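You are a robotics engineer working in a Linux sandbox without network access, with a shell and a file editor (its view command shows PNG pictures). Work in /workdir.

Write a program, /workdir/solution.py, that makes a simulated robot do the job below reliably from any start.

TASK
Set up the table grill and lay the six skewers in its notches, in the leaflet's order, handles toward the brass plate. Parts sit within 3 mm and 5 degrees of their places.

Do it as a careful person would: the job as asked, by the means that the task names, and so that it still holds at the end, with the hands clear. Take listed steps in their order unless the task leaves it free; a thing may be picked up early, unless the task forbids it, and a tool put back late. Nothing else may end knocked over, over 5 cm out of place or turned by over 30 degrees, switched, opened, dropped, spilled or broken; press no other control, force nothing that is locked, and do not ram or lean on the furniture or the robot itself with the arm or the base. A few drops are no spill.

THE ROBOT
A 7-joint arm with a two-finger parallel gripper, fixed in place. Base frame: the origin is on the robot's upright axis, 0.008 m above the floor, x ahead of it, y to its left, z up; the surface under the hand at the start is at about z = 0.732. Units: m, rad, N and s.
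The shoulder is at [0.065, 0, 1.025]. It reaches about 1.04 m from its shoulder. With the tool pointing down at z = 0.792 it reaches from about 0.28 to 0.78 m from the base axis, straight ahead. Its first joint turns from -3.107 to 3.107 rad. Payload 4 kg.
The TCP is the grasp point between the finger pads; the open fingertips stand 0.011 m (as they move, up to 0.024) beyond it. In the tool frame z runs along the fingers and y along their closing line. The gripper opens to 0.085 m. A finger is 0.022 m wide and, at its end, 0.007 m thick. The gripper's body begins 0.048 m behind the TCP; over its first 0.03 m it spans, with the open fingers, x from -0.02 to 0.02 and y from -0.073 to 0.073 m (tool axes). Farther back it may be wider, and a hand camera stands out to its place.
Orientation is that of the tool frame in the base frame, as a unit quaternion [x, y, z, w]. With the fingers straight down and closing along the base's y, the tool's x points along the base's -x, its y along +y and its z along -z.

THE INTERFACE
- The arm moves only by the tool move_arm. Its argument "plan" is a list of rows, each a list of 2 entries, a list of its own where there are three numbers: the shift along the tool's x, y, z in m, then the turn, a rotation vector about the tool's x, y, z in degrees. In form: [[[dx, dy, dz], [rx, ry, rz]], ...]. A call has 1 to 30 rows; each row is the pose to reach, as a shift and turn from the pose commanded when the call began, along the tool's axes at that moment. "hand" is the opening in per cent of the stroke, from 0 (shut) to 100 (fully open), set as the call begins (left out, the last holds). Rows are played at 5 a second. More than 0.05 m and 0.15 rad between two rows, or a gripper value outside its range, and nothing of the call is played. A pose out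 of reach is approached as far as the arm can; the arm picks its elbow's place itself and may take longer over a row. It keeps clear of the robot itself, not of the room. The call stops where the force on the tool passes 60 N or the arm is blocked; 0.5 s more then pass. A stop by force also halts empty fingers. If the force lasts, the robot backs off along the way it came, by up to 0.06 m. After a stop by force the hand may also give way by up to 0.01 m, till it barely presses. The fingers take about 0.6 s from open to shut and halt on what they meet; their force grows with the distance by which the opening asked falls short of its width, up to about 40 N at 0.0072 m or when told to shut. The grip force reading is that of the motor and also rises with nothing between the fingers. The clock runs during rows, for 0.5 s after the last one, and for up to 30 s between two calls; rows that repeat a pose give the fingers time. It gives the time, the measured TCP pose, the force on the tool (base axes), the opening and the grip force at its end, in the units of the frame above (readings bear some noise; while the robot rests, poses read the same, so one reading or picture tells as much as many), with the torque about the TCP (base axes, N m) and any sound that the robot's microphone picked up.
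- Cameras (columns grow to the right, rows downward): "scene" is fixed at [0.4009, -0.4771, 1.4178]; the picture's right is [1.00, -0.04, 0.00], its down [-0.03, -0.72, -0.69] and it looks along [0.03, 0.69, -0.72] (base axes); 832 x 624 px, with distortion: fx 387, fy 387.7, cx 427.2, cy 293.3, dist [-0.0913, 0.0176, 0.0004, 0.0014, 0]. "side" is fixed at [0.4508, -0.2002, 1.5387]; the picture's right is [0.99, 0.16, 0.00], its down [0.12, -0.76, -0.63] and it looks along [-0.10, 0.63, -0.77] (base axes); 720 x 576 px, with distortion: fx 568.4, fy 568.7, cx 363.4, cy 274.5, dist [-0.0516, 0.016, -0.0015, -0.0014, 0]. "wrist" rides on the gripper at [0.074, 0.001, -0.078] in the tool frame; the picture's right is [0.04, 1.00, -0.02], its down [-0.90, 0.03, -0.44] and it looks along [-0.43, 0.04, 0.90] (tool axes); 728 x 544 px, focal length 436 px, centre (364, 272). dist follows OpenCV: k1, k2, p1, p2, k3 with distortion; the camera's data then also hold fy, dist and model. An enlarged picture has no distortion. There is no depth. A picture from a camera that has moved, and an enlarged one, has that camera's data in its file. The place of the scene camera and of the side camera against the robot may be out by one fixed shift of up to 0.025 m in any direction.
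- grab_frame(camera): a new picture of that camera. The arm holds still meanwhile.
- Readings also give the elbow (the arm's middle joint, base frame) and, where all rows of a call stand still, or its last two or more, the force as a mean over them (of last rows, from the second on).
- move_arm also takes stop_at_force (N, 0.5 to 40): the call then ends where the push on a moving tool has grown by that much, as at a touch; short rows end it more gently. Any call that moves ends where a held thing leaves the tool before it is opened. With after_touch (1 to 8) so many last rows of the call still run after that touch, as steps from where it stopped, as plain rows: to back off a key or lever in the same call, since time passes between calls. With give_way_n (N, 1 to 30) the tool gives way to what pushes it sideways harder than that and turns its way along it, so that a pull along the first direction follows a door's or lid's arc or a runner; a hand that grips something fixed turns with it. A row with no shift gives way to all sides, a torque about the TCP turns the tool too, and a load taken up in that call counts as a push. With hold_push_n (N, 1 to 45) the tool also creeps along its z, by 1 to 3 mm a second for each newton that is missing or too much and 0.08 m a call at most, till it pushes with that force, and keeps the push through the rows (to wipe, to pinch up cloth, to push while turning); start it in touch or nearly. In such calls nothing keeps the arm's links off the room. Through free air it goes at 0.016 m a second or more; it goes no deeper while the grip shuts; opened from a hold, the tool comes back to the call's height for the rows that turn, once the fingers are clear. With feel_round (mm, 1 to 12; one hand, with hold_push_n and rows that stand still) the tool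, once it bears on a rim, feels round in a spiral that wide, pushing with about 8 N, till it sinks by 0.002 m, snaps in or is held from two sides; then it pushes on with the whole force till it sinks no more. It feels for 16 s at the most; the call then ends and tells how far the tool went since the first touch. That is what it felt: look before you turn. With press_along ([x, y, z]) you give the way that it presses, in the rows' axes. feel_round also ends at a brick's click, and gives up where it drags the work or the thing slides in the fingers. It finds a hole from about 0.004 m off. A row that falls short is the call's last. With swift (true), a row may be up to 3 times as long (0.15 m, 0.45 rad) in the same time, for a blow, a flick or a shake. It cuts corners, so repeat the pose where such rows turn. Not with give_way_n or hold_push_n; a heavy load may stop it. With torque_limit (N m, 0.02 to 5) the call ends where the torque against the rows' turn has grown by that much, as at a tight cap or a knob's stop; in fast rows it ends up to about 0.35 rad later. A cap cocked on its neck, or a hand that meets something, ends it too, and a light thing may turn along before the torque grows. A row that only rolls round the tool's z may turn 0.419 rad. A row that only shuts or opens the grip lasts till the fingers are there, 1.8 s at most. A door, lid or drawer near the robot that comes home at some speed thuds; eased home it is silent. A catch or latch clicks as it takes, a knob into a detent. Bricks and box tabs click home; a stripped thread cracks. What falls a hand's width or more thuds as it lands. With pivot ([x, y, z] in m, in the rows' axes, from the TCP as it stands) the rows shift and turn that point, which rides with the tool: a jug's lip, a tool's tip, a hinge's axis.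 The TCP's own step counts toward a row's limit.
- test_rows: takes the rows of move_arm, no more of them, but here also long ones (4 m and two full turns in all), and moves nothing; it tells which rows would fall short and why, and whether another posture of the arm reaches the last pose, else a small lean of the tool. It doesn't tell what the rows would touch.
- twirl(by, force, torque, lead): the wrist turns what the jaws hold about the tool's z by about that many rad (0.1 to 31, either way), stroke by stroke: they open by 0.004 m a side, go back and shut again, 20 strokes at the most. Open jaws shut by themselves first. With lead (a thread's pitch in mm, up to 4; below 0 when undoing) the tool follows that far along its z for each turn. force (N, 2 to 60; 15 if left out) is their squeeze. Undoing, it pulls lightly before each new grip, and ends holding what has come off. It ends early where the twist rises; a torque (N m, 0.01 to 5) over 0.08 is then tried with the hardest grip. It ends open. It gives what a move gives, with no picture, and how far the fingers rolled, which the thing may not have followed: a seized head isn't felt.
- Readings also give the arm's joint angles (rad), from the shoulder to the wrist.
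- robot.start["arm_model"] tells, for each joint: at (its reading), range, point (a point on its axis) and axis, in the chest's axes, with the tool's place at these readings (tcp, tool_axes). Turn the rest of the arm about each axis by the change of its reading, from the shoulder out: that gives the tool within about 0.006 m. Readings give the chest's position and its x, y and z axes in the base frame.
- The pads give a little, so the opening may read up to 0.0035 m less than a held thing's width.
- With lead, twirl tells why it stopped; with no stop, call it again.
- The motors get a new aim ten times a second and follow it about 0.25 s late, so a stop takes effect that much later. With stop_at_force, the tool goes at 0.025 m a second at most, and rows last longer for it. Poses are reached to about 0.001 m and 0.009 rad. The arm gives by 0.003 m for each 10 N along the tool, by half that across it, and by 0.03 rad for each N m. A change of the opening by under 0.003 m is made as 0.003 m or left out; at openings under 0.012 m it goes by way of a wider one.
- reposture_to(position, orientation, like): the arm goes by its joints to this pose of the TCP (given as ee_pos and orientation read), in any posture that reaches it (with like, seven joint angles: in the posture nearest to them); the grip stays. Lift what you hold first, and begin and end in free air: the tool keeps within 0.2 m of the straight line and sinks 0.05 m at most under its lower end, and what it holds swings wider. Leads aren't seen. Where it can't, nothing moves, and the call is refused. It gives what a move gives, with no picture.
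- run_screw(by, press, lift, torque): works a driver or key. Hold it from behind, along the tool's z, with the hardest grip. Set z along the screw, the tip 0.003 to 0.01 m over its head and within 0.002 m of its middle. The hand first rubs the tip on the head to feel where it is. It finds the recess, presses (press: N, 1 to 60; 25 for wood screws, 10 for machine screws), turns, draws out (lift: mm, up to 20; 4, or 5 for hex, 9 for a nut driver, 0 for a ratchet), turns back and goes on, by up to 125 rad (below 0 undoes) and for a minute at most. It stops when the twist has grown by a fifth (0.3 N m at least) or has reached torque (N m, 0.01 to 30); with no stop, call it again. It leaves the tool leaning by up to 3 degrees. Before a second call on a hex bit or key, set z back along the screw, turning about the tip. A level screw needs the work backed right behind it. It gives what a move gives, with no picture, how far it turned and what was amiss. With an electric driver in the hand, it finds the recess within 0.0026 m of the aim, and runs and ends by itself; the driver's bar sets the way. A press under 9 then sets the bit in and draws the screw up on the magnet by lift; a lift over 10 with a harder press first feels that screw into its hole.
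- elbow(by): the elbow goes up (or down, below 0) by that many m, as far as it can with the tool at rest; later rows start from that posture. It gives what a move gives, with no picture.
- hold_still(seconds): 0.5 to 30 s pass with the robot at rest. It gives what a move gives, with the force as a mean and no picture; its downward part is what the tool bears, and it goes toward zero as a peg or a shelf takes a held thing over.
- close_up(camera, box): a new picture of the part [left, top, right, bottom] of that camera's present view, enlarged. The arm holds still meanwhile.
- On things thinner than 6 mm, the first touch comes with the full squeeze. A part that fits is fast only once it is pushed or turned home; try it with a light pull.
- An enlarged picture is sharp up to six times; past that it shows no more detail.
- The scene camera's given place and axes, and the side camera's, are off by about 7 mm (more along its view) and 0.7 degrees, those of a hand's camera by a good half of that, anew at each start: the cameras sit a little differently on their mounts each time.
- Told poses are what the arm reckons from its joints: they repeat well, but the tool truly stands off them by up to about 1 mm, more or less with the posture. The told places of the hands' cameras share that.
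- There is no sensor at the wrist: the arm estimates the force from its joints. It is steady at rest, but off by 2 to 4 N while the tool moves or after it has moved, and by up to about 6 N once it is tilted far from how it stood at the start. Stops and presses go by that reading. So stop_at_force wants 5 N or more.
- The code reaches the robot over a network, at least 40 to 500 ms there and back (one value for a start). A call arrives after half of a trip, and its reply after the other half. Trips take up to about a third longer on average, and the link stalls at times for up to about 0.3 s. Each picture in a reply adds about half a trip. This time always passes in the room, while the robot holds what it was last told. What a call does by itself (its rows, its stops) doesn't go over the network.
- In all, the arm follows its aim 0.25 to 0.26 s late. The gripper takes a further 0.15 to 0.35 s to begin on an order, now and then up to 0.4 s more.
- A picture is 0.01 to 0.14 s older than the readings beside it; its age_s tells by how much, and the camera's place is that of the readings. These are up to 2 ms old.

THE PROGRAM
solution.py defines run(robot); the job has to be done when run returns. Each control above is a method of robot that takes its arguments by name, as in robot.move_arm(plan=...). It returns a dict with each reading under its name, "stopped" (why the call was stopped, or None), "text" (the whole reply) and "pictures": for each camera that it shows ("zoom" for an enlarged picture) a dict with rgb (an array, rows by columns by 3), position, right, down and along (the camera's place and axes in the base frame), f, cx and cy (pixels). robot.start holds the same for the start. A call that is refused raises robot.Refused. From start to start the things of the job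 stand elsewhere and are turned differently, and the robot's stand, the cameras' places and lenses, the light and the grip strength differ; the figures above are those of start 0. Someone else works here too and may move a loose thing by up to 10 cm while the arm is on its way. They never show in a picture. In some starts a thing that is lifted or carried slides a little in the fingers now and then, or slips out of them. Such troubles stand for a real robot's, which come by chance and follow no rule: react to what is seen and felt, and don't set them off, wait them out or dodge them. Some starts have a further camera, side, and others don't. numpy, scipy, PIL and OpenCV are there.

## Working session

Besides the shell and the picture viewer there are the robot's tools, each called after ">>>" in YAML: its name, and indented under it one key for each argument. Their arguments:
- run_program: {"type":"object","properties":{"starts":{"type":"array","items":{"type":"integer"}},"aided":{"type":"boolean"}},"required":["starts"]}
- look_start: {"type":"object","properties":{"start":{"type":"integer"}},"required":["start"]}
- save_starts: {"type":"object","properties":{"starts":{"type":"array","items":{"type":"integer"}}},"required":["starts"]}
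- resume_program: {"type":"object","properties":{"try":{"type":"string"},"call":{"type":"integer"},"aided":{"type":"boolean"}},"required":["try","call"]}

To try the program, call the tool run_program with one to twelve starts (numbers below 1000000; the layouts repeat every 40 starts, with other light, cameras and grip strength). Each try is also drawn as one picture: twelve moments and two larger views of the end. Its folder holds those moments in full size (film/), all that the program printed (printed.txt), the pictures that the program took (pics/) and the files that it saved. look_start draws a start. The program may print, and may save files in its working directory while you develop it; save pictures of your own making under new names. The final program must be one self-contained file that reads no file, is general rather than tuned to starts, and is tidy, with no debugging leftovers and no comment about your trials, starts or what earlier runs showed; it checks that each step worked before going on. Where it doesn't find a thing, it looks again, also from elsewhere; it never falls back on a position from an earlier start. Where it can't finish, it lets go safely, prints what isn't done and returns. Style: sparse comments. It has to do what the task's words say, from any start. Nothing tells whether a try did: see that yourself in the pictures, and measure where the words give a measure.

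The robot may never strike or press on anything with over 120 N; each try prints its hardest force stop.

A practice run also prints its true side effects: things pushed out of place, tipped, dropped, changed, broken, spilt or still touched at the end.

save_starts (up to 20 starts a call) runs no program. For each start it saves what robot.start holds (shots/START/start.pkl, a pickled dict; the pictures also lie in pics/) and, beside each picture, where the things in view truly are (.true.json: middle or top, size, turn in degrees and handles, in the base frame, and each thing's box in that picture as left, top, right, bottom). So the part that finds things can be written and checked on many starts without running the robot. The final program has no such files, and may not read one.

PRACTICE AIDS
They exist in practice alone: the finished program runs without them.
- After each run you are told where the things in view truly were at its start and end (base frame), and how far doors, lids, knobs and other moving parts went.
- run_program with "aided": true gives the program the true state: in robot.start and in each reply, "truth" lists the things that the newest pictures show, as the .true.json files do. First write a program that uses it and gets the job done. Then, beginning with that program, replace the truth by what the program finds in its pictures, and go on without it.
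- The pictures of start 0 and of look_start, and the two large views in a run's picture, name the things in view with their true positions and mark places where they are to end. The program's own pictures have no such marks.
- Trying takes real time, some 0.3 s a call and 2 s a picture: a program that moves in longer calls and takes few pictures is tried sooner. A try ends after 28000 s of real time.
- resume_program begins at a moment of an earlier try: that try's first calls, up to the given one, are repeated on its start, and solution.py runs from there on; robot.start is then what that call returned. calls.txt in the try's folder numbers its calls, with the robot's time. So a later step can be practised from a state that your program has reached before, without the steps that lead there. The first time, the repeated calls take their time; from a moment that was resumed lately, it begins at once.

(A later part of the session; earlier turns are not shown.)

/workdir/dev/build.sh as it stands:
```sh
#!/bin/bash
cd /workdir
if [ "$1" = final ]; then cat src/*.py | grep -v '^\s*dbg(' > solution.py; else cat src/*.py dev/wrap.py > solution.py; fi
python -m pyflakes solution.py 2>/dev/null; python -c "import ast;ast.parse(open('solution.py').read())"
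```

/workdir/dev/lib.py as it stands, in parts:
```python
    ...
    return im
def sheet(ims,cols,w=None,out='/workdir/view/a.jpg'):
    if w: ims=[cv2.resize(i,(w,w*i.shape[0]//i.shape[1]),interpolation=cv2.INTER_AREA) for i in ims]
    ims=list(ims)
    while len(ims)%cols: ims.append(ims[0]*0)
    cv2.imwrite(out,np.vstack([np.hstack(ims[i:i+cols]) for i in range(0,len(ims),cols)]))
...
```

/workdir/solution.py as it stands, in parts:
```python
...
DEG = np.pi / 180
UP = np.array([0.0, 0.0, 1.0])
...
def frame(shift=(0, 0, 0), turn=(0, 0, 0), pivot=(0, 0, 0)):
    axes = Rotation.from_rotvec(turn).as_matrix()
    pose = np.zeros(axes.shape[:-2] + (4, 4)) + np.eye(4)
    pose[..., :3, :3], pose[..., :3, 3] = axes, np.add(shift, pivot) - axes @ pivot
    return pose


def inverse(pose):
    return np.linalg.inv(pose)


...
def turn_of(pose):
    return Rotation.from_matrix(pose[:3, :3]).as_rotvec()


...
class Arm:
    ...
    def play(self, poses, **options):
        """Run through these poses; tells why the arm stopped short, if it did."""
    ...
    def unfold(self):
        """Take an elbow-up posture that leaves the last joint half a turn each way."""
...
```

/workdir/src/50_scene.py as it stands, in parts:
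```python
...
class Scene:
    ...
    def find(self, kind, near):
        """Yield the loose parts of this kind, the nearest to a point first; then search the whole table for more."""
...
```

>>> run_program:
  starts: [2031,2033,2035,2038,3000,3007,3011,3014,3017,3021,3029,3036]

```text
start 2031: the program ran to its end; ended at 10 s after 12 calls; force stops 0; side effects: none; picture: runs/040_start2031/film.png
truly, at the start (base frame, m): table grill middle [0.335, 0.591, 0.772], turned -45.0 degrees; charcoal basket middle [-0.029, 0.543, 0.755], turned 169.0 degrees; charcoal basket middle [0.471, 0.222, 0.755], turned 121.0 degrees; notched rail middle [0.143, 0.371, 0.743], turned -26.0 degrees; notched rail middle [0.21, 0.452, 0.743], turned 129.0 degrees; mince skewer middle [0.047, 0.713, 0.745], turned 141.0 degrees; chicken skewer middle [0.104, 0.689, 0.745], turned 130.0 degrees; pepper skewer middle [0.552, 0.426, 0.745], turned 138.0 degrees; mince skewer middle [0.571, 0.365, 0.745], turned 130.0 degrees; chicken skewer middle [0.002, 0.731, 0.745], turned -54.0 degrees; pepper skewer middle [0.518, 0.457, 0.745], turned -40.0 degrees
truly, at the end (base frame, m): table grill middle [0.335, 0.591, 0.772], turned -45.0 degrees; charcoal basket middle [-0.029, 0.543, 0.755], turned 169.0 degrees; charcoal basket middle [0.471, 0.222, 0.755], turned 121.0 degrees; notched rail middle [0.143, 0.371, 0.743], turned -26.0 degrees; notched rail middle [0.21, 0.452, 0.743], turned 129.0 degrees; mince skewer middle [0.047, 0.713, 0.745], turned 141.0 degrees; chicken skewer middle [0.104, 0.689, 0.745], turned 130.0 degrees; pepper skewer middle [0.552, 0.426, 0.745], turned 138.0 degrees; mince skewer middle [0.571, 0.365, 0.745],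 turned 130.0 degrees; chicken skewer middle [0.002, 0.731, 0.745], turned -54.0 degrees; pepper skewer middle [0.518, 0.457, 0.745], turned -40.0 degrees
Looking again: the arm was stopped on its way.
Looking again: the arm was stopped on its way.
Looking again: the arm was stopped on its way.
Stopped: the grill and its leaflet could not be made out. Not done: the whole job.

start 2033: the program ran to its end; ended at 812 s after 448 calls; force stops 0; side effects: none; picture: runs/040_start2033/film.png
truly, at the start (base frame, m): table grill middle [0.388, 0.521, 0.783], turned -53.0 degrees; charcoal basket middle [0.138, 0.454, 0.765], turned 131.0 degrees; charcoal basket middle [0.481, 0.144, 0.765], turned 54.0 degrees; notched rail middle [0.311, 0.419, 0.753], turned -41.0 degrees; notched rail middle [0.344, 0.282, 0.753], turned 118.0 degrees; mince skewer middle [0.23, 0.645, 0.755], turned 140.0 degrees; chicken skewer middle [0.197, 0.684, 0.755], turned -47.0 degrees; pepper skewer middle [0.611, 0.306, 0.755], turned 159.0 degrees; mince skewer middle [0.583, 0.337, 0.755], turned 163.0 degrees; chicken skewer middle [0.117, 0.711, 0.755], turned -61.0 degrees; pepper skewer middle [0.543, 0.372, 0.755], turned 159.0 degrees; oblong plate middle [0.179, 0.684, 0.744], turned -41.0 degrees
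truly, at the end (base frame, m): table grill middle [0.388, 0.521, 0.783], turned -53.0 degrees; charcoal basket middle [0.349, 0.571, 0.79], turned 127.0 degrees; charcoal basket middle [0.426, 0.47, 0.79], turned 127.0 degrees; notched rail middle [0.431, 0.555, 0.826], turned -53.0 degrees; notched rail middle [0.343, 0.488, 0.826], turned 127.0 degrees; mince skewer middle [0.309, 0.584, 0.83], turned -53.0 degrees; chicken skewer middle [0.332, 0.552, 0.83], turned -52.0 degrees; pepper skewer middle [0.426, 0.429, 0.83], turned -53.0 degrees; mince skewer middle [0.379, 0.49, 0.83], turned -53.0 degrees; chicken skewer middle [0.403, 0.46, 0.83], turned -53.0 degrees; pepper skewer middle [0.356, 0.521, 0.83], turned -53.0 degrees; oblong plate middle [0.179, 0.684, 0.744], turned -41.0 degrees; grill leaflet middle [0.545, 0.688, 0.873], turned -39.0 degrees
rail 1: it is no longer where it was seen.
The grill is set up and the six skewers lie in its notches.

start 2035: the program ran to its end; ended at 689 s after 430 calls; force stops 0; side effects: none; picture: runs/040_start2035/film.png
truly, at the start (base frame, m): table grill middle [0.326, 0.618, 0.778], turned -36.0 degrees; charcoal basket middle [0.006, 0.543, 0.76], turned -26.0 degrees; charcoal basket middle [0.392, 0.358, 0.76], turned 147.0 degrees; notched rail middle [0.157, 0.388, 0.749], turned 152.0 degrees; notched rail middle [0.248, 0.511, 0.749], turned -32.0 degrees; mince skewer middle [0.54, 0.489, 0.75], turned -26.0 degrees; chicken skewer middle [0.056, 0.754, 0.75], turned -27.0 degrees; pepper skewer middle [0.095, 0.745, 0.75], turned 148.0 degrees; mince skewer middle [0.573, 0.465, 0.75], turned -32.0 degrees; chicken skewer middle [0.492, 0.491, 0.75], turned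 154.0 degrees; pepper skewer middle [0.119, 0.7, 0.75], turned 156.0 degrees; oblong plate middle [0.539, 0.482, 0.739], turned -23.0 degrees; triangle pastry middle [0.673, 0.178, 0.749], turned -24.0 degrees
truly, at the end (base frame, m): table grill middle [0.326, 0.618, 0.778], turned -36.0 degrees; charcoal basket middle [0.275, 0.655, 0.785], turned -36.0 degrees; charcoal basket middle [0.376, 0.582, 0.785], turned 144.0 degrees; notched rail middle [0.294, 0.575, 0.82], turned 144.0 degrees; notched rail middle [0.358, 0.661, 0.82], turned 144.0 degrees; mince skewer middle [0.235, 0.654, 0.824], turned -36.0 degrees; chicken skewer middle [0.266, 0.632, 0.824], turned -36.0 degrees; pepper skewer middle [0.388, 0.542, 0.824], turned -36.0 degrees; mince skewer middle [0.326, 0.587, 0.824], turned -36.0 degrees; chicken skewer middle [0.357, 0.565, 0.824], turned -36.0 degrees; pepper skewer middle [0.296, 0.61, 0.824], turned -37.0 degrees; grill leaflet middle [0.454, 0.843, 0.869], turned -31.0 degrees; oblong plate middle [0.095, 0.746, 0.739], turned -39.0 degrees; oblong plate middle [0.539, 0.482, 0.739], turned -23.0 degrees
The grill is set up and the six skewers lie in its notches.

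start 2038: the program ran to its end; ended at 1171 s after 699 calls; force stops 0; side effects: none; picture: runs/040_start2038/film.png
truly, at the start (base frame, m): table grill middle [0.566, 0.378, 0.773], turned 136.0 degrees; charcoal basket middle [0.28, 0.459, 0.756], turned 131.0 degrees; charcoal basket middle [0.565, 0.035, 0.756], turned -42.0 degrees; notched rail middle [0.393, 0.228, 0.744], turned -55.0 degrees; notched rail middle [0.48, 0.289, 0.744], turned -60.0 degrees; mince skewer middle [0.453, 0.54, 0.746], turned -54.0 degrees; chicken skewer middle [0.78, 0.068, 0.746], turned 107.0 degrees; pepper skewer middle [0.742, 0.172, 0.746], turned -67.0 degrees; mince skewer middle [0.445, 0.579, 0.746], turned -57.0 degrees; chicken skewer middle [0.43, 0.626, 0.746], turned -63.0 degrees; pepper skewer middle [0.742, 0.102, 0.746], turned 110.0 degrees; oblong plate middle [0.761, 0.12, 0.735], turned -59.0 degrees; triangle pastry middle [0.812, -0.115, 0.746], turned -63.0 degrees
truly, at the end (base frame, m): table grill middle [0.566, 0.378, 0.773], turned 136.0 degrees; charcoal basket middle [0.61, 0.336, 0.78], turned 136.0 degrees; charcoal basket middle [0.522, 0.42, 0.78], turned -43.0 degrees; notched rail middle [0.531, 0.34, 0.814], turned -44.0 degrees; notched rail middle [0.604, 0.416, 0.814], turned -44.0 degrees; mince skewer middle [0.651, 0.331, 0.818], turned 136.0 degrees; chicken skewer middle [0.623, 0.357, 0.818], turned 136.0 degrees; pepper skewer middle [0.597, 0.382, 0.818], turned 136.0 degrees; mince skewer middle [0.57, 0.408, 0.818], turned 136.0 degrees; chicken skewer middle [0.542, 0.433, 0.818], turned 136.0 degrees; pepper skewer middle [0.517, 0.459, 0.818], turned 136.0 degrees; grill leaflet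 middle [0.816, 0.478, 0.865], turned -61.0 degrees; oblong plate middle [0.761, 0.12, 0.735], turned -59.0 degrees; oblong plate middle [0.445, 0.578, 0.735], turned -55.0 degrees
truly, parts that move: white pastry box inner wall turns from 90 (shut) to 0 (open) degrees: 0 at the start, 0 to 0 on the way, 0 at the end
basket 1: it is no longer where it was seen.
rail 1: it slipped out of the fingers.
rail 1: it did not go into its place.
rail 2: it slipped out of the fingers.
The grill is set up and the six skewers lie in its notches.

start 3000: the program ran to its end; ended at 679 s after 445 calls; force stops 0; side effects: none; picture: runs/040_start3000/film.png
truly, at the start (base frame, m): table grill middle [0.366, 0.538, 0.773], turned -21.0 degrees; charcoal basket middle [-0.001, 0.569, 0.756], turned 35.0 degrees; charcoal basket middle [0.541, 0.181, 0.756], turned 139.0 degrees; notched rail middle [0.22, 0.373, 0.744], turned -34.0 degrees; notched rail middle [0.254, 0.421, 0.744], turned -45.0 degrees; mince skewer middle [0.195, 0.693, 0.746], turned -34.0 degrees; chicken skewer middle [0.561, 0.377, 0.746], turned 149.0 degrees; pepper skewer middle [0.091, 0.737, 0.746], turned 139.0 degrees; mince skewer middle [0.643, 0.338, 0.746], turned 142.0 degrees; chicken skewer middle [0.13, 0.7, 0.746], turned 144.0 degrees; pepper skewer middle [0.605, 0.383, 0.746], turned 156.0 degrees; oblong plate middle [0.617, 0.374, 0.735], turned -26.0 degrees; crescent pastry middle [0.747, 0.253, 0.746], turned -35.0 degrees; round biscuit middle [0.72, 0.179, 0.746], turned -20.0 degrees; long blue dish middle [0.72, 0.179, 0.736], turned -20.0 degrees; triangle pastry middle [0.695, 0.113, 0.745], turned -8.0 degrees
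truly, at the end (base frame, m): table grill middle [0.366, 0.538, 0.773], turned -21.0 degrees; charcoal basket middle [0.306, 0.561, 0.781], turned -21.0 degrees; charcoal basket middle [0.424, 0.515, 0.781], turned 159.0 degrees; notched rail middle [0.346, 0.487, 0.816], turned 159.0 degrees; notched rail middle [0.385, 0.589, 0.816], turned 159.0 degrees; mince skewer middle [0.267, 0.549, 0.82], turned -22.0 degrees; chicken skewer middle [0.41, 0.494, 0.82], turned -21.0 degrees; pepper skewer middle [0.446, 0.481, 0.82], turned -21.0 degrees; mince skewer middle [0.374, 0.507, 0.82], turned -21.0 degrees; chicken skewer middle [0.303, 0.536, 0.82], turned -21.0 degrees; pepper skewer middle [0.338, 0.522, 0.82], turned -21.0 degrees; oblong plate middle [0.14, 0.712, 0.735], turned -36.0 degrees; grill leaflet middle [0.466, 0.807, 0.864], turned -33.0 degrees
skewer 2 (chicken): it is no longer where it was seen.
The grill is set up and the six skewers lie in its notches.

start 3007: the program ran to its end; ended at 860 s after 502 calls; force stops 0; side effects: none; picture: runs/040_start3007/film.png
truly, at the start (base frame, m): table grill middle [0.505, 0.454, 0.779], turned -72.0 degrees; charcoal basket middle [0.218, 0.438, 0.762], turned 124.0 degrees; charcoal basket middle [0.518, 0.115, 0.762], turned -111.0 degrees; notched rail middle [0.348, 0.254, 0.75], turned -60.0 degrees; notched rail middle [0.377, 0.384, 0.75], turned -66.0 degrees; mince skewer middle [0.307, 0.694, 0.752], turned 131.0 degrees; chicken skewer middle [0.305, 0.633, 0.752], turned -56.0 degrees; pepper skewer middle [0.24, 0.706, 0.752], turned 137.0 degrees; mince skewer middle [0.657, 0.285, 0.752], turned -40.0 degrees; chicken skewer middle [0.692,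 0.184, 0.752], turned -36.0 degrees; pepper skewer middle [0.683, 0.243, 0.752], turned 132.0 degrees; oblong plate middle [0.285, 0.691, 0.741], turned -48.0 degrees
truly, at the end (base frame, m): table grill middle [0.505, 0.454, 0.779], turned -72.0 degrees; charcoal basket middle [0.485, 0.513, 0.786], turned 108.0 degrees; charcoal basket middle [0.524, 0.394, 0.786], turned -72.0 degrees; notched rail middle [0.454, 0.437, 0.821], turned -72.0 degrees; notched rail middle [0.557, 0.471, 0.821], turned -72.0 degrees; mince skewer middle [0.452, 0.536, 0.825], turned -72.0 degrees; chicken skewer middle [0.465, 0.501, 0.825], turned -72.0 degrees; pepper skewer middle [0.512, 0.357, 0.825], turned -72.0 degrees; mince skewer middle [0.488, 0.429, 0.825], turned -72.0 degrees; chicken skewer middle [0.5, 0.392, 0.825], turned -72.0 degrees; pepper skewer middle [0.475, 0.464, 0.825], turned -72.0 degrees; grill leaflet middle [0.667, 0.662, 0.871], turned -45.0 degrees; oblong plate middle [0.285, 0.691, 0.741], turned -48.0 degrees
rail 2: it slipped out of the fingers.
The grill is set up and the six skewers lie in its notches.

start 3011: the program ran to its end; ended at 598 s after 425 calls; force stops 0; side effects: none; picture: runs/040_start3011/film.png
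truly, at the start (base frame, m): table grill middle [0.468, 0.567, 0.78], turned -22.0 degrees; charcoal basket middle [0.108, 0.581, 0.763], turned -48.0 degrees; charcoal basket middle [0.557, 0.196, 0.763], turned 145.0 degrees; notched rail middle [0.366, 0.464, 0.752], turned -31.0 degrees; notched rail middle [0.342, 0.363, 0.752], turned 146.0 degrees; mince skewer middle [0.653, 0.347, 0.753], turned 142.0 degrees; chicken skewer middle [0.276, 0.701, 0.753], turned 141.0 degrees; pepper skewer middle [0.31, 0.66, 0.753], turned -25.0 degrees; mince skewer middle [0.618, 0.393, 0.753], turned -45.0 degrees; chicken skewer middle [0.697, 0.338, 0.753], turned -44.0 degrees; pepper skewer middle [0.245, 0.731, 0.753], turned 147.0 degrees; oblong plate middle [0.278, 0.713, 0.742], turned -38.0 degrees
truly, at the end (base frame, m): table grill middle [0.468, 0.567, 0.78], turned -22.0 degrees; charcoal basket middle [0.411, 0.591, 0.788], turned -22.0 degrees; charcoal basket middle [0.527, 0.542, 0.788], turned 157.0 degrees; notched rail middle [0.489, 0.617, 0.823], turned 158.0 degrees; notched rail middle [0.448, 0.517, 0.823], turned 158.0 degrees; mince skewer middle [0.476, 0.537, 0.827], turned -22.0 degrees; chicken skewer middle [0.406, 0.566, 0.827], turned -22.0 degrees; pepper skewer middle [0.441, 0.552, 0.827], turned -22.0 degrees; mince skewer middle [0.371, 0.581, 0.827], turned -22.0 degrees; chicken skewer middle [0.512, 0.524, 0.827], turned -22.0 degrees; pepper skewer middle [0.547, 0.508, 0.827], turned -22.0 degrees; oblong plate middle [0.278, 0.713, 0.742], turned -38.0 degrees; grill leaflet middle [0.62, 0.774, 0.872], turned -44.0 degrees; oblong plate middle [0.667, 0.363, 0.742], turned -41.0 degrees
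The grill is set up and the six skewers lie in its notches.

start 3014: the program ran to its end; ended at 713 s after 415 calls; force stops 0; side effects: none; picture: runs/040_start3014/film.png
truly, at the start (base frame, m): table grill middle [0.403, 0.607, 0.781], turned -62.0 degrees; charcoal basket middle [0.082, 0.579, 0.762], turned -44.0 degrees; charcoal basket middle [0.465, 0.264, 0.762], turned -34.0 degrees; notched rail middle [0.24, 0.425, 0.75], turned -55.0 degrees; notched rail middle [0.264, 0.498, 0.75], turned -46.0 degrees; mince skewer middle [0.615, 0.418, 0.752], turned -7.0 degrees; chicken skewer middle [0.548, 0.417, 0.752], turned -6.0 degrees; pepper skewer middle [0.104, 0.771, 0.752], turned 146.0 degrees; mince skewer middle [0.156, 0.752, 0.752], turned 134.0 degrees; chicken skewer middle [0.659, 0.433, 0.752], turned 179.0 degrees; pepper skewer middle [0.172, 0.71, 0.752], turned 131.0 degrees; oblong plate middle [0.148, 0.759, 0.74], turned -36.0 degrees
truly, at the end (base frame, m): table grill middle [0.403, 0.607, 0.781], turned -62.0 degrees; charcoal basket middle [0.372, 0.665, 0.789], turned -62.0 degrees; charcoal basket middle [0.434, 0.548, 0.789], turned -62.0 degrees; notched rail middle [0.352, 0.58, 0.826], turned -62.0 degrees; notched rail middle [0.454, 0.634, 0.826], turned -62.0 degrees; mince skewer middle [0.39, 0.577, 0.83], turned -62.0 degrees; chicken skewer middle [0.352, 0.648, 0.83], turned -62.0 degrees; pepper skewer middle [0.427, 0.505, 0.83], turned -62.0 degrees; mince skewer middle [0.332, 0.684, 0.83], turned -63.0 degrees; chicken skewer middle [0.408, 0.541, 0.83], turned -62.0 degrees; pepper skewer middle [0.37, 0.612, 0.83], turned -62.0 degrees; oblong plate middle [0.148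, 0.759, 0.74], turned -36.0 degrees; grill leaflet middle [0.605, 0.753, 0.87], turned -36.0 degrees
The grill is set up and the six skewers lie in its notches.

start 3017: the program ran to its end; ended at 769 s after 533 calls; force stops 0; side effects: none; picture: runs/040_start3017/film.png
truly, at the start (base frame, m): table grill middle [0.625, 0.379, 0.784], turned -56.0 degrees; charcoal basket middle [0.316, 0.437, 0.766], turned 132.0 degrees; charcoal basket middle [0.608, 0.008, 0.766], turned -57.0 degrees; notched rail middle [0.445, 0.186, 0.755], turned 123.0 degrees; notched rail middle [0.519, 0.298, 0.755], turned 140.0 degrees; mince skewer middle [0.51, 0.542, 0.757], turned -31.0 degrees; chicken skewer middle [0.441, 0.612, 0.757], turned -32.0 degrees; pepper skewer middle [0.496, 0.596, 0.757], turned 141.0 degrees; mince skewer middle [0.81, 0.075, 0.757], turned 129.0 degrees; chicken skewer middle [0.765, 0.09, 0.757], turned -47.0 degrees; pepper skewer middle [0.743, 0.125, 0.757], turned -49.0 degrees
truly, at the end (base frame, m): table grill middle [0.625, 0.379, 0.784], turned -56.0 degrees; charcoal basket middle [0.591, 0.431, 0.791], turned 124.0 degrees; charcoal basket middle [0.66, 0.327, 0.791], turned -56.0 degrees; notched rail middle [0.58, 0.349, 0.826], turned -56.0 degrees; notched rail middle [0.669, 0.409, 0.826], turned 124.0 degrees; mince skewer middle [0.551, 0.444, 0.83], turned -56.0 degrees; chicken skewer middle [0.573, 0.413, 0.83], turned -56.0 degrees; pepper skewer middle [0.595, 0.381, 0.83], turned -56.0 degrees; mince skewer middle [0.615, 0.35, 0.83], turned -56.0 degrees; chicken skewer middle [0.636, 0.319, 0.83], turned -56.0 degrees; pepper skewer middle [0.658, 0.287, 0.83], turned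 -56.0 degrees; grill leaflet middle [0.86, 0.464, 0.875], turned -55.0 degrees; oblong plate middle [0.488, 0.587, 0.746], turned -46.0 degrees
rail 1: it is no longer where it was seen.
The grill is set up and the six skewers lie in its notches.

start 3021: the program ran to its end; ended at 674 s after 433 calls; force stops 0; side effects: none; picture: runs/040_start3021/film.png
truly, at the start (base frame, m): table grill middle [0.519, 0.311, 0.785], turned -74.0 degrees; charcoal basket middle [0.19, 0.349, 0.767], turned -66.0 degrees; charcoal basket middle [0.458, -0.011, 0.767], turned 36.0 degrees; notched rail middle [0.303, 0.165, 0.756], turned -58.0 degrees; notched rail middle [0.398, 0.236, 0.756], turned -61.0 degrees; mince skewer middle [0.674, 0.045, 0.757], turned -61.0 degrees; chicken skewer middle [0.655, 0.076, 0.757], turned 119.0 degrees; pepper skewer middle [0.27, 0.539, 0.757], turned 128.0 degrees; mince skewer middle [0.32, 0.455, 0.757], turned -52.0 degrees; chicken skewer middle [0.316, 0.512, 0.757], turned -47.0 degrees; pepper skewer middle [0.632, 0.143, 0.757], turned -72.0 degrees; triangle pastry middle [0.696, -0.246, 0.756], turned -20.0 degrees; round biscuit middle [0.736, -0.183, 0.757], turned -32.0 degrees
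truly, at the end (base frame, m): table grill middle [0.519, 0.311, 0.785], turned -74.0 degrees; charcoal basket middle [0.502, 0.372, 0.792], turned -74.0 degrees; charcoal basket middle [0.536, 0.251, 0.792], turned 106.0 degrees; notched rail middle [0.467, 0.297, 0.828], turned -74.0 degrees; notched rail middle [0.572, 0.327, 0.828], turned -74.0 degrees; mince skewer middle [0.501, 0.286, 0.832], turned -74.0 degrees; chicken skewer middle [0.512, 0.25, 0.832], turned -74.0 degrees; pepper skewer middle [0.522, 0.213, 0.832], turned -74.0 degrees; mince skewer middle [0.469, 0.398, 0.832], turned -74.0 degrees; chicken skewer middle [0.48, 0.361, 0.832], turned -74.0 degrees; pepper skewer middle [0.49, 0.323, 0.832], turned -74.0 degrees; grill leaflet middle [0.643, 0.515, 0.876], turned -52.0 degrees; oblong plate middle [0.306, 0.502, 0.746], turned -54.0 degrees; oblong plate middle [0.646, 0.079, 0.746], turned -63.0 degrees
The grill is set up and the six skewers lie in its notches.

start 3029: the program ran to its end; ended at 638 s after 461 calls; force stops 0; side effects: none; picture: runs/040_start3029/film.png
truly, at the start (base frame, m): table grill middle [0.565, 0.45, 0.788], turned -44.0 degrees; charcoal basket middle [0.207, 0.517, 0.77], turned -79.0 degrees; charcoal basket middle [0.482, 0.136, 0.77], turned 118.0 degrees; notched rail middle [0.347, 0.298, 0.758], turned -49.0 degrees; notched rail middle [0.445, 0.332, 0.758], turned -29.0 degrees; mince skewer middle [0.374, 0.588, 0.76], turned -80.0 degrees; chicken skewer middle [0.672, 0.186, 0.76], turned 153.0 degrees; pepper skewer middle [0.336, 0.661, 0.76], turned 116.0 degrees; mince skewer middle [0.713, 0.166, 0.76], turned -38.0 degrees; chicken skewer middle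 [0.355, 0.624, 0.76], turned -74.0 degrees; pepper skewer middle [0.766, 0.152, 0.76], turned -43.0 degrees
truly, at the end (base frame, m): table grill middle [0.565, 0.45, 0.788], turned -44.0 degrees; charcoal basket middle [0.52, 0.494, 0.795], turned -44.0 degrees; charcoal basket middle [0.611, 0.407, 0.795], turned 136.0 degrees; notched rail middle [0.528, 0.412, 0.83], turned 136.0 degrees; notched rail middle [0.604, 0.49, 0.83], turned 136.0 degrees; mince skewer middle [0.48, 0.499, 0.835], turned -44.0 degrees; chicken skewer middle [0.591, 0.393, 0.835], turned -44.0 degrees; pepper skewer middle [0.535, 0.446, 0.835], turned -44.0 degrees; mince skewer middle [0.562, 0.42, 0.835], turned -44.0 degrees; chicken skewer middle [0.508, 0.473, 0.835], turned -44.0 degrees; pepper skewer middle [0.618, 0.366, 0.835], turned -44.0 degrees; grill leaflet middle [0.719, 0.593, 0.879], turned -54.0 degrees; oblong plate middle [0.36, 0.631, 0.749], turned -65.0 degrees
The grill is set up and the six skewers lie in its notches.

start 3036: the program ran to its end; ended at 708 s after 426 calls; force stops 0; side effects: none; picture: runs/040_start3036/film.png
truly, at the start (base frame, m): table grill middle [0.553, 0.336, 0.791], turned -57.0 degrees; charcoal basket middle [0.422, 0.178, 0.773], turned -62.0 degrees; charcoal basket middle [0.523, -0.096, 0.773], turned -54.0 degrees; notched rail middle [0.241, 0.319, 0.762], turned 122.0 degrees; notched rail middle [0.324, 0.127, 0.762], turned 125.0 degrees; mince skewer middle [0.626, 0.087, 0.763], turned -67.0 degrees; chicken skewer middle [0.366, 0.474, 0.763], turned 123.0 degrees; pepper skewer middle [0.691, 0.036, 0.763], turned -57.0 degrees; mince skewer middle [0.327, 0.551, 0.763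], turned -49.0 degrees; chicken skewer middle [0.654, 0.057, 0.763], turned 122.0 degrees; pepper skewer middle [0.336, 0.516, 0.763], turned -56.0 degrees; oblong plate middle [0.35, 0.512, 0.752], turned -52.0 degrees
truly, at the end (base frame, m): table grill middle [0.553, 0.336, 0.791], turned -57.0 degrees; charcoal basket middle [0.519, 0.389, 0.798], turned -57.0 degrees; charcoal basket middle [0.588, 0.284, 0.798], turned -57.0 degrees; notched rail middle [0.599, 0.366, 0.833], turned 123.0 degrees; notched rail middle [0.507, 0.307, 0.833], turned -57.0 degrees; mince skewer middle [0.543, 0.307, 0.837], turned -57.0 degrees; chicken skewer middle [0.501, 0.372, 0.837], turned -57.0 degrees; pepper skewer middle [0.584, 0.243, 0.837], turned -57.0 degrees; mince skewer middle [0.481, 0.404, 0.837], turned -57.0 degrees; chicken skewer middle [0.563, 0.276, 0.837], turned -57.0 degrees; pepper skewer middle [0.522, 0.339, 0.837], turned -57.0 degrees; grill leaflet middle [0.731, 0.413, 0.882], turned -54.0 degrees; oblong plate middle [0.35, 0.512, 0.752], turned -52.0 degrees
truly, parts that move: white pastry box inner wall turns from 90 (shut) to 0 (open) degrees: 0 at the start, 0 to 0 on the way, 0 at the end
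The grill is set up and the six skewers lie in its notches.
```

```bash
cd /workdir && cat > dev/ends/040.txt <<'E'
2033 g .388 .521 .783 -53; b .349 .571 .79 127; b .426 .47 .79 127; r .431 .555 .826 -53; r .343 .488 .826 127; m .309 .584 .83 -53; c .332 .552 .83 -52; p .426 .429 .83 -53; m .379 .49 .83 -53; c .403 .46 .83 -53; p .356 .521 .83 -53
2035 g .326 .618 .778 -36; b .275 .655 .785 -36; b .376 .582 .785 144; r .294 .575 .82 144; r .358 .661 .82 144; m .235 .654 .824 -36; c .266 .632 .824 -36; p .388 .542 .824 -36; m .326 .587 .824 -36; c .357 .565 .824 -36; p .296 .61 .824 -37
2038 g .566 .378 .773 136; b .61 .336 .78 136; b .522 .42 .78 -43; r .531 .34 .814 -44; r .604 .416 .814 -44; m .651 .331 .818 136; c .623 .357 .818 136; p .597 .382 .818 136; m .57 .408 .818 136; c .542 .433 .818 136; p .517 .459 .818 136
3000 g .366 .538 .773 -21; b .306 .561 .781 -21; b .424 .515 .781 159; r .346 .487 .816 159; r .385 .589 .816 159; m .267 .549 .82 -22; c .41 .494 .82 -21; p .446 .481 .82 -21; m .374 .507 .82 -21; c .303 .536 .82 -21; p .338 .522 .82 -21
3007 g .505 .454 .779 -72; b .485 .513 .786 108; b .524 .394 .786 -72; r .454 .437 .821 -72; r .557 .471 .821 -72; m .452 .536 .825 -72; c .465 .501 .825 -72; p .512 .357 .825 -72; m .488 .429 .825 -72; c .5 .392 .825 -72; p .475 .464 .825 -72
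3011 g .468 .567 .78 -22; b .411 .591 .788 -22; b .527 .542 .788 157; r .489 .617 .823 158; r .448 .517 .823 158; m .476 .537 .827 -22; c .406 .566 .827 -22; p .441 .552 .827 -22; m .371 .581 .827 -22; c .512 .524 .827 -22; p .547 .508 .827 -22
3014 g .403 .607 .781 -62; b .372 .665 .789 -62; b .434 .548 .789 -62; r .352 .58 .826 -62; r .454 .634 .826 -62; m .39 .577 .83 -62; c .352 .648 .83 -62; p .427 .505 .83 -62; m .332 .684 .83 -63; c .408 .541 .83 -62; p .37 .612 .83 -62
3017 g .625 .379 .784 -56; b .591 .431 .791 124; b .66 .327 .791 -56; r .58 .349 .826 -56; r .669 .409 .826 124; m .551 .444 .83 -56; c .573 .413 .83 -56; p .595 .381 .83 -56; m .615 .35 .83 -56; c .636 .319 .83 -56; p .658 .287 .83 -56
3021 g .519 .311 .785 -74; b .502 .372 .792 -74; b .536 .251 .792 106; r .467 .297 .828 -74; r .572 .327 .828 -74; m .501 .286 .832 -74; c .512 .25 .832 -74; p .522 .213 .832 -74; m .469 .398 .832 -74; c .48 .361 .832 -74; p .49 .323 .832 -74
3029 g .565 .45 .788 -44; b .52 .494 .795 -44; b .611 .407 .795 136; r .528 .412 .83 136; r .604 .49 .83 136; m .48 .499 .835 -44; c .591 .393 .835 -44; p .535 .446 .835 -44; m .562 .42 .835 -44; c .508 .473 .835 -44; p .618 .366 .835 -44
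3036 g .553 .336 .791 -57; b .519 .389 .798 -57; b .588 .284 .798 -57; r .599 .366 .833 123; r .507 .307 .833 -57; m .543 .307 .837 -57; c .501 .372 .837 -57; p .584 .243 .837 -57; m .481 .404 .837 -57; c .563 .276 .837 -57; p .522 .339 .837 -57
E
python dev/ends.py 040 | cut -c1-16,57-; cat runs/040_start2031/calls.txt | cut -c1-200; ls runs/040_start2031; python - <<'E'
import pickle,glob
for i in range(40):
    s=pickle.load(open('/workdir/shots/%d/start.pkl'%i,'rb'));j=s['joint angles']
    if abs(j[2])>0.3 or abs(j[4])>0.3 or i==31 or abs(j[0])>1.9: print(i,j,s['ee_pos'])
E
ls -d runs/*start31 runs/*start71 runs/*start111 runs/*start151 2>/dev/null
```

```text
2033 k0.970 OK   | raw max 1.5 mm, yaw 1
2035 k0.947 OK   | raw max 1.3 mm, yaw 1
2038 k0.927 OK   | raw max 2.0 mm, yaw 1
3000 k0.957 OK   | raw max 1.8 mm, yaw 1
3007 k0.947 OK   | raw max 1.4 mm, yaw 0
3011 k0.950 OK   | raw max 2.0 mm, yaw 1
3014 k1.007 OK   | raw max 1.3 mm, yaw 1
3017 k0.947 OK   | raw max 1.2 mm, yaw 0
3021 k0.960 OK   | raw max 1.5 mm, yaw 0
3029 k0.960 OK   | raw max 1.8 mm, yaw 0
3036 k0.953 OK   | raw max 1.7 mm, yaw 0
1 1.4 s reposture_to
2 2.3 s move_arm
3 3.2 s move_arm
4 4.1 s move_arm
5 5.0 s move_arm
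6 5.9 s move_arm
7 6.8 s move_arm
8 7.6 s move_arm
9 8.5 s move_arm
10 9.4 s move_arm
11 10.3 s move_arm
calls.txt
film
film.png
pics
printed.txt
solution.py
1 [-2.335, -0.707, -1.333, 1.616, -0.689, 1.689, -2.166] [0.4252, -0.0479, 1.0647]
3 [0.087, 0.274, -0.567, 1.45, 0.147, 1.459, 2.487] [0.4147, 0.1987, 1.0872]
6 [2.133, -0.777, 1.395, 1.593, 0.768, 1.676, 2.436] [0.4588, -0.0338, 1.0578]
7 [-0.34, 0.293, -0.942, 1.431, 0.237, 1.536, 2.55] [0.4251, 0.1338, 1.1102]
8 [0.047, 0.236, 0.576, 1.511, -0.129, 1.433, -2.608] [0.4329, -0.1545, 1.0799]
11 [0.058, 0.258, -0.52, 1.4, 0.127, 1.517, 2.573] [0.4255, 0.1744, 1.107]
14 [1.347, 0.258, -0.654, 1.595, 0.161, 1.342, 1.119] [-0.0498, 0.3728, 1.0526]
15 [-0.281, 0.272, -0.93, 1.48, 0.218, 1.496, 2.494] [0.4088, 0.157, 1.1001]
17 [-0.171, 0.349, -0.742, 1.649, 0.248, 1.239, 2.522] [0.4354, 0.1478, 1.0114]
18 [0.293, 0.508, 0.784, 1.426, -0.36, 1.354, -2.637] [0.5331, -0.0894, 1.0106]
21 [-0.384, 0.358, -1.03, 1.518, 0.309, 1.438, 2.482] [0.432, 0.1345, 1.0721]
22 [2.129, -0.75, 1.497, 1.682, 0.749, 1.536, 2.452] [0.4594, -0.0297, 1.0218]
23 [-0.168, 0.342, -0.805, 1.58, 0.251, 1.326, 2.471] [0.4294, 0.1653, 1.039]
26 [0.003, 0.337, -0.686, 1.62, 0.222, 1.264, 2.412] [0.4145, 0.1993, 1.0204]
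27 [-0.6, 0.384, -1.084, 1.471, 0.339, 1.489, 2.662] [0.4557, 0.0572, 1.0838]
29 [-0.086, 0.271, -0.635, 1.384, 0.159, 1.539, 2.606] [0.4344, 0.1507, 1.1127]
30 [-0.597, 0.403, -1.124, 1.482, 0.363, 1.484, 2.615] [0.4547, 0.0663, 1.0793]
31 [1.66, 0.157, -0.028, 1.506, 0.005, 1.478, 1.454] [0.0163, 0.3755, 1.102]
33 [-0.752, 0.482, -1.168, 1.639, 0.457, 1.325, 2.653] [0.4602, 0.0118, 1.0174]
37 [0.946, 0.588, 1.684, 1.457, -0.593, 1.728, -2.484] [0.4601, 0.0013, 1.1078]
runs/021_start71
runs/022_start71
```

>>> save_starts:
  starts: [2031]

```text
shots/2031: start.pkl, pics/000_scene.true.json, pics/000_wrist.true.json, pics/000_side.true.json
```

```bash
cd /workdir && dev/build.sh
```

```text
(no output)
```

>>> run_program:
  starts: [2031]
  aided: true

```text
start 2031: the program ran to its end; ended at 10 s after 12 calls; force stops 0; side effects: none; picture: runs/042_start2031/film.png
truly, at the start (base frame, m): table grill middle [0.335, 0.591, 0.772], turned -45.0 degrees; charcoal basket middle [-0.029, 0.543, 0.755], turned 169.0 degrees; charcoal basket middle [0.471, 0.222, 0.755], turned 121.0 degrees; notched rail middle [0.143, 0.371, 0.743], turned -26.0 degrees; notched rail middle [0.21, 0.452, 0.743], turned 129.0 degrees; mince skewer middle [0.047, 0.713, 0.745], turned 141.0 degrees; chicken skewer middle [0.104, 0.689, 0.745], turned 130.0 degrees; pepper skewer middle [0.552, 0.426, 0.745], turned 138.0 degrees; mince skewer middle [0.571, 0.365, 0.745], turned 130.0 degrees; chicken skewer middle [0.002, 0.731, 0.745], turned -54.0 degrees; pepper skewer middle [0.518, 0.457, 0.745], turned -40.0 degrees
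truly, at the end (base frame, m): table grill middle [0.335, 0.591, 0.772], turned -45.0 degrees; charcoal basket middle [-0.029, 0.543, 0.755], turned 169.0 degrees; charcoal basket middle [0.471, 0.222, 0.755], turned 121.0 degrees; notched rail middle [0.143, 0.371, 0.743], turned -26.0 degrees; notched rail middle [0.21, 0.452, 0.743], turned 129.0 degrees; mince skewer middle [0.047, 0.713, 0.745], turned 141.0 degrees; chicken skewer middle [0.104, 0.689, 0.745], turned 130.0 degrees; pepper skewer middle [0.552, 0.426, 0.745], turned 138.0 degrees; mince skewer middle [0.571, 0.365, 0.745], turned 130.0 degrees; chicken skewer middle [0.002, 0.731, 0.745], turned -54.0 degrees; pepper skewer middle [0.518, 0.457, 0.745], turned -40.0 degrees
Looking again: the arm was stopped on its way.
Looking again: the arm was stopped on its way.
Looking again: the arm was stopped on its way.
Stopped: the grill and its leaflet could not be made out. Not done: the whole job.
real 6 s, cpu 0 s, 11 calls
```

```bash
cd /workdir && python - <<'E'
import pickle,glob,numpy as np
L=pickle.load(open('runs/041_start2031/log.pkl','rb'))
for e in L[:4]:
    r=e['reply'];print(e['n'],e['name'],r['joint angles'],r['ee_pos'],r['orientation'],r['stopped']);print('   ',r['text'][:450].replace('\n',' | ') if e['n'] else '')
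    if 'plan' in e['kw']: print(len(e['kw']['plan']),np.round(e['kw']['plan'][:2],4).tolist())
    else: print(e['kw'])
print(L[0]['reply']['arm_model']['range'])
E
```

```text
Traceback (most recent call last):
  File "<stdin>", line 2, in <module>
FileNotFoundError: [Errno 2] No such file or directory: 'runs/041_start2031/log.pkl'
```

```bash
cd /workdir && python - <<'E'
import pickle,glob,numpy as np
L=pickle.load(open('runs/042_start2031/log.pkl','rb'))
for e in L[:4]:
    r=e['reply'];print(e['n'],e['name'],r['joint angles'],r['ee_pos'],r['orientation'],r['stopped']);print('   ',r['text'][:450].replace('\n',' | ') if e['n'] in (1,2) else '')
    if 'plan' in e['kw']: print(len(e['kw']['plan']),np.round(e['kw']['plan'][:2],4).tolist())
    else: print(e['kw'])
print(L[0]['reply']['arm_model']['range'])
E
```

```text
0 start [1.494, 0.201, -0.374, 1.557, 0.075, 1.396, 1.269] [-0.0263, 0.3753, 1.0744] [-0.001, 1.0, 0.001, 0.0] None
    
{}
1 reposture_to [1.487, 0.201, -0.377, 1.557, 0.066, 1.401, 1.288] [-0.027, 0.3732, 1.0747] [-0.008, 1.0, -0.003, -0.004] the arm was blocked (arm near the robot's body); the commanded pose is now the measured one
    clock: 1.4 | ee_pos: [-0.027, 0.3732, 1.0747] | orientation: [-0.008, 1.0, -0.003, -0.004] | force: [-0.6, -0.8, 0.2] | moment: [0.16, 0.04, 0.0] | width: 0.0852 | gripper_force: 0.1 | joint angles: [1.487, 0.201, -0.377, 1.557, 0.066, 1.401, 1.288] | elbow: [0.0731, 0.0809, 1.438] | chest position: [-0.0001, 0.0001, 1.0248] | chest axes: [[1.0, 0.0, 0.0], [0.0, 1.0, 0.0], [0.0, 0.0, 1.0]] | stops so far: 1 | stopped: the arm was blocked (arm near the robot's body); the
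{'position': [0.15540649771681173, 0.5417442641567144, 1.2247999999999999], 'like': [np.float64(1.3962634015954636), 0.2, 0, 1.3, 0, 1.2, 0], 'orientation': [0.754406506735489, 0.633022221559489, 0.133022221559489, -0.11161889704894964]}
2 move_arm [1.485, 0.201, -0.375, 1.557, 0.066, 1.401, 1.281] [-0.0262, 0.3734, 1.0746] [-0.003, 1.0, -0.003, -0.004] None
    clock: 2.3 | ee_pos: [-0.0262, 0.3734, 1.0746] | orientation: [-0.003, 1.0, -0.003, -0.004] | force: [-1.3, -1.0, 1.2] | moment: [0.1, 0.0, 0.1] | width: 0.0852 | gripper_force: 0.1 | joint angles: [1.485, 0.201, -0.375, 1.557, 0.066, 1.401, 1.281] | elbow: [0.0731, 0.0809, 1.438] | out of reach, approached as far as the arm can: row 1 (row 1: the arm would meet the robot's body; short by 0.012 m and 0.122 rad) | joints allow a turn about the tool's z of: [0.175, 0.
16 [[[-0.0093, 0.0071, -0.0048], [-0.1767, 1.7392, 6.721]], [[-0.019, 0.014, -0.0096], [-0.5531, 3.464, 13.4375]]]
3 move_arm [1.487, 0.201, -0.375, 1.557, 0.066, 1.401, 1.283] [-0.0263, 0.3734, 1.0746] [-0.003, 1.0, -0.003, -0.004] None
    
16 [[[-0.0092, 0.0072, -0.0048], [-0.1758, 1.7394, 6.6828]], [[-0.0188, 0.0141, -0.0096], [-0.5501, 3.4645, 13.3611]]]
[[-3.05433, 3.05433], [-2.19911, 2.19911], [-3.05433, 3.05433], [0.03491, 2.53073], [-3.05433, 3.05433], [-2.04204, 2.04204], [-3.05433, 3.05433]]
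```

```bash
cd /workdir && python - <<'E'
import pickle,cv2,numpy as np,glob
L=pickle.load(open('runs/042_start2031/log.pkl','rb'))
for n in (2,8,11): t=L[n]['reply']['text'];print(n,L[n]['reply']['ee_pos'],t[t.find('elbow'):][30:500].replace('\n',' | '))
ims=[cv2.imread(f) for f in ['shots/2031/pics/000_scene.png']+sorted(glob.glob('runs/042_start2031/film/*'))[-2:]]
cv2.imwrite('view/a.jpg',np.hstack([cv2.resize(i,(i.shape[1]*400//i.shape[0],400),interpolation=cv2.INTER_AREA) for i in ims]))
import collections
C=collections.Counter()
for f in glob.glob('runs/0[23]*/log.pkl'):
    for e in pickle.load(open(f,'rb')):
        if "robot's body" in e['reply'].get('text',''): C[(f[5:-8],tuple(e['stack'][-5:-1]),tuple(np.round(e['reply']['ee_pos'],2).tolist()))]+=1
print(list(C.items())[:8])
E
```

```text
2 [-0.0262, 0.3734, 1.0746]  | out of reach, approached as far as the arm can: row 1 (row 1: the arm would meet the robot's body; short by 0.012 m and 0.122 rad) | joints allow a turn about the tool's z of: [0.175, 0.0] | chest position: [-0.0001, 0.0001, 1.0248] | chest axes: [[1.0, 0.0, 0.0], [0.0, 1.0, 0.0], [0.0, 0.0, 1.0]] | stops so far: 1
8 [-0.0263, 0.3734, 1.0746]  | out of reach, approached as far as the arm can: row 1 (row 1: the arm would meet the robot's body; short by 0.011 m and 0.122 rad) | joints allow a turn about the tool's z of: [0.175, 0.0] | chest position: [-0.0001, 0.0001, 1.0248] | chest axes: [[1.0, 0.0, 0.0], [0.0, 1.0, 0.0], [0.0, 0.0, 1.0]] | stops so far: 1
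11 [-0.0263, 0.3734, 1.0746]  | out of reach, approached as far as the arm can: row 1 (row 1: the arm would meet the robot's body; short by 0.03 m and 0.0 rad) | joints allow a turn about the tool's z of: [0.175, 0.0] | chest position: [-0.0001, 0.0001, 1.0248] | chest axes: [[1.0, 0.0, 0.0], [0.0, 1.0, 0.0], [0.0, 0.0, 1.0]] | stops so far: 1
[(('021_start70', ('prepare',), (0.1, 0.42, 1.13)), 1)]
```

View /workdir/view/a.jpg

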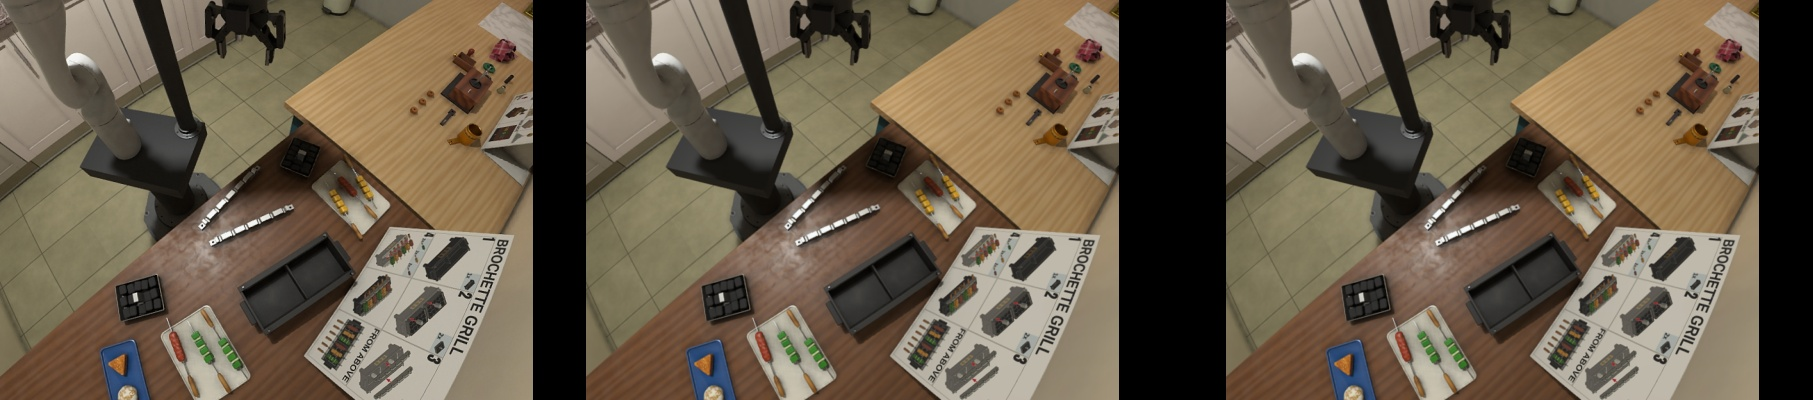

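```bash
cd /workdir; dev/build.sh && cat >> solution.py <<'E'

def run(robot):
    arm = Arm(robot)
    def probe():
        for name, step in [(str(d), frame(np.multiply(d, 0.03))) for d in ((1,0,0),(-1,0,0),(0,1,0),(0,-1,0),(0,0,1),(0,0,-1))] + [('swing', frame(turn=-UP*0.09, pivot=arm.shoulder))]:
            s = inverse(arm.command) @ step @ arm.command
            r = robot.test_rows(plan=[[s[:3,3].tolist(), (turn_of(s)/DEG).tolist()]])
            print(name, r['text'][:90].replace('\n', '|'))
    probe()
    arm.unfold(); print('unfold', arm.joints)
    probe()
    print(arm.play([frame(turn=-UP*a, pivot=arm.shoulder) @ arm.aim for a in np.arange(1, 6)*0.08]), arm.joints)
    arm.unfold(); print('unfold', arm.joints)
E
```

```text
(no output)
```

>>> run_program:
  starts: [2031]
  aided: true

```text
start 2031: the program ran to its end; ended at 11 s after 18 calls; force stops 0; side effects: none; picture: runs/043_start2031/film.png
truly, at the start (base frame, m): table grill middle [0.335, 0.591, 0.772], turned -45.0 degrees; charcoal basket middle [-0.029, 0.543, 0.755], turned 169.0 degrees; charcoal basket middle [0.471, 0.222, 0.755], turned 121.0 degrees; notched rail middle [0.143, 0.371, 0.743], turned -26.0 degrees; notched rail middle [0.21, 0.452, 0.743], turned 129.0 degrees; mince skewer middle [0.047, 0.713, 0.745], turned 141.0 degrees; chicken skewer middle [0.104, 0.689, 0.745], turned 130.0 degrees; pepper skewer middle [0.552, 0.426, 0.745], turned 138.0 degrees; mince skewer middle [0.571, 0.365, 0.745], turned 130.0 degrees; chicken skewer middle [0.002, 0.731, 0.745], turned -54.0 degrees; pepper skewer middle [0.518, 0.457, 0.745], turned -40.0 degrees
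truly, at the end (base frame, m): table grill middle [0.335, 0.591, 0.772], turned -45.0 degrees; charcoal basket middle [-0.029, 0.543, 0.755], turned 169.0 degrees; charcoal basket middle [0.471, 0.222, 0.755], turned 121.0 degrees; notched rail middle [0.143, 0.371, 0.743], turned -26.0 degrees; notched rail middle [0.21, 0.452, 0.743], turned 129.0 degrees; mince skewer middle [0.047, 0.713, 0.745], turned 141.0 degrees; chicken skewer middle [0.104, 0.689, 0.745], turned 130.0 degrees; pepper skewer middle [0.552, 0.426, 0.745], turned 138.0 degrees; mince skewer middle [0.571, 0.365, 0.745], turned 130.0 degrees; chicken skewer middle [0.002, 0.731, 0.745], turned -54.0 degrees; pepper skewer middle [0.518, 0.457, 0.745], turned -40.0 degrees
(1, 0, 0) every row is in reach
(-1, 0, 0) would fall short: row 1 (row 1: the arm would meet the robot's body; short by 0.03 m and 0
(0, 1, 0) every row is in reach
(0, -1, 0) would fall short: row 1 (row 1: the arm would meet the robot's body; short by 0.03 m and 0
(0, 0, 1) would fall short: row 1 (row 1: the arm would meet the robot's body; short by 0.029 m and 
(0, 0, -1) every row is in reach
swing every row is in reach
unfold [1.552, 0.351, 0.286, 0.918, -0.134, 1.538, 0.082]
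(1, 0, 0) every row is in reach
(-1, 0, 0) every row is in reach
(0, 1, 0) every row is in reach
(0, -1, 0) every row is in reach
(0, 0, 1) every row is in reach
(0, 0, -1) every row is in reach
swing every row is in reach
None [1.23, 0.353, 0.428, 0.929, -0.197, 1.536, 0.12]
unfold [0.993, 0.143, 0.005, 1.349, -0.005, 1.299, 0.002]
```

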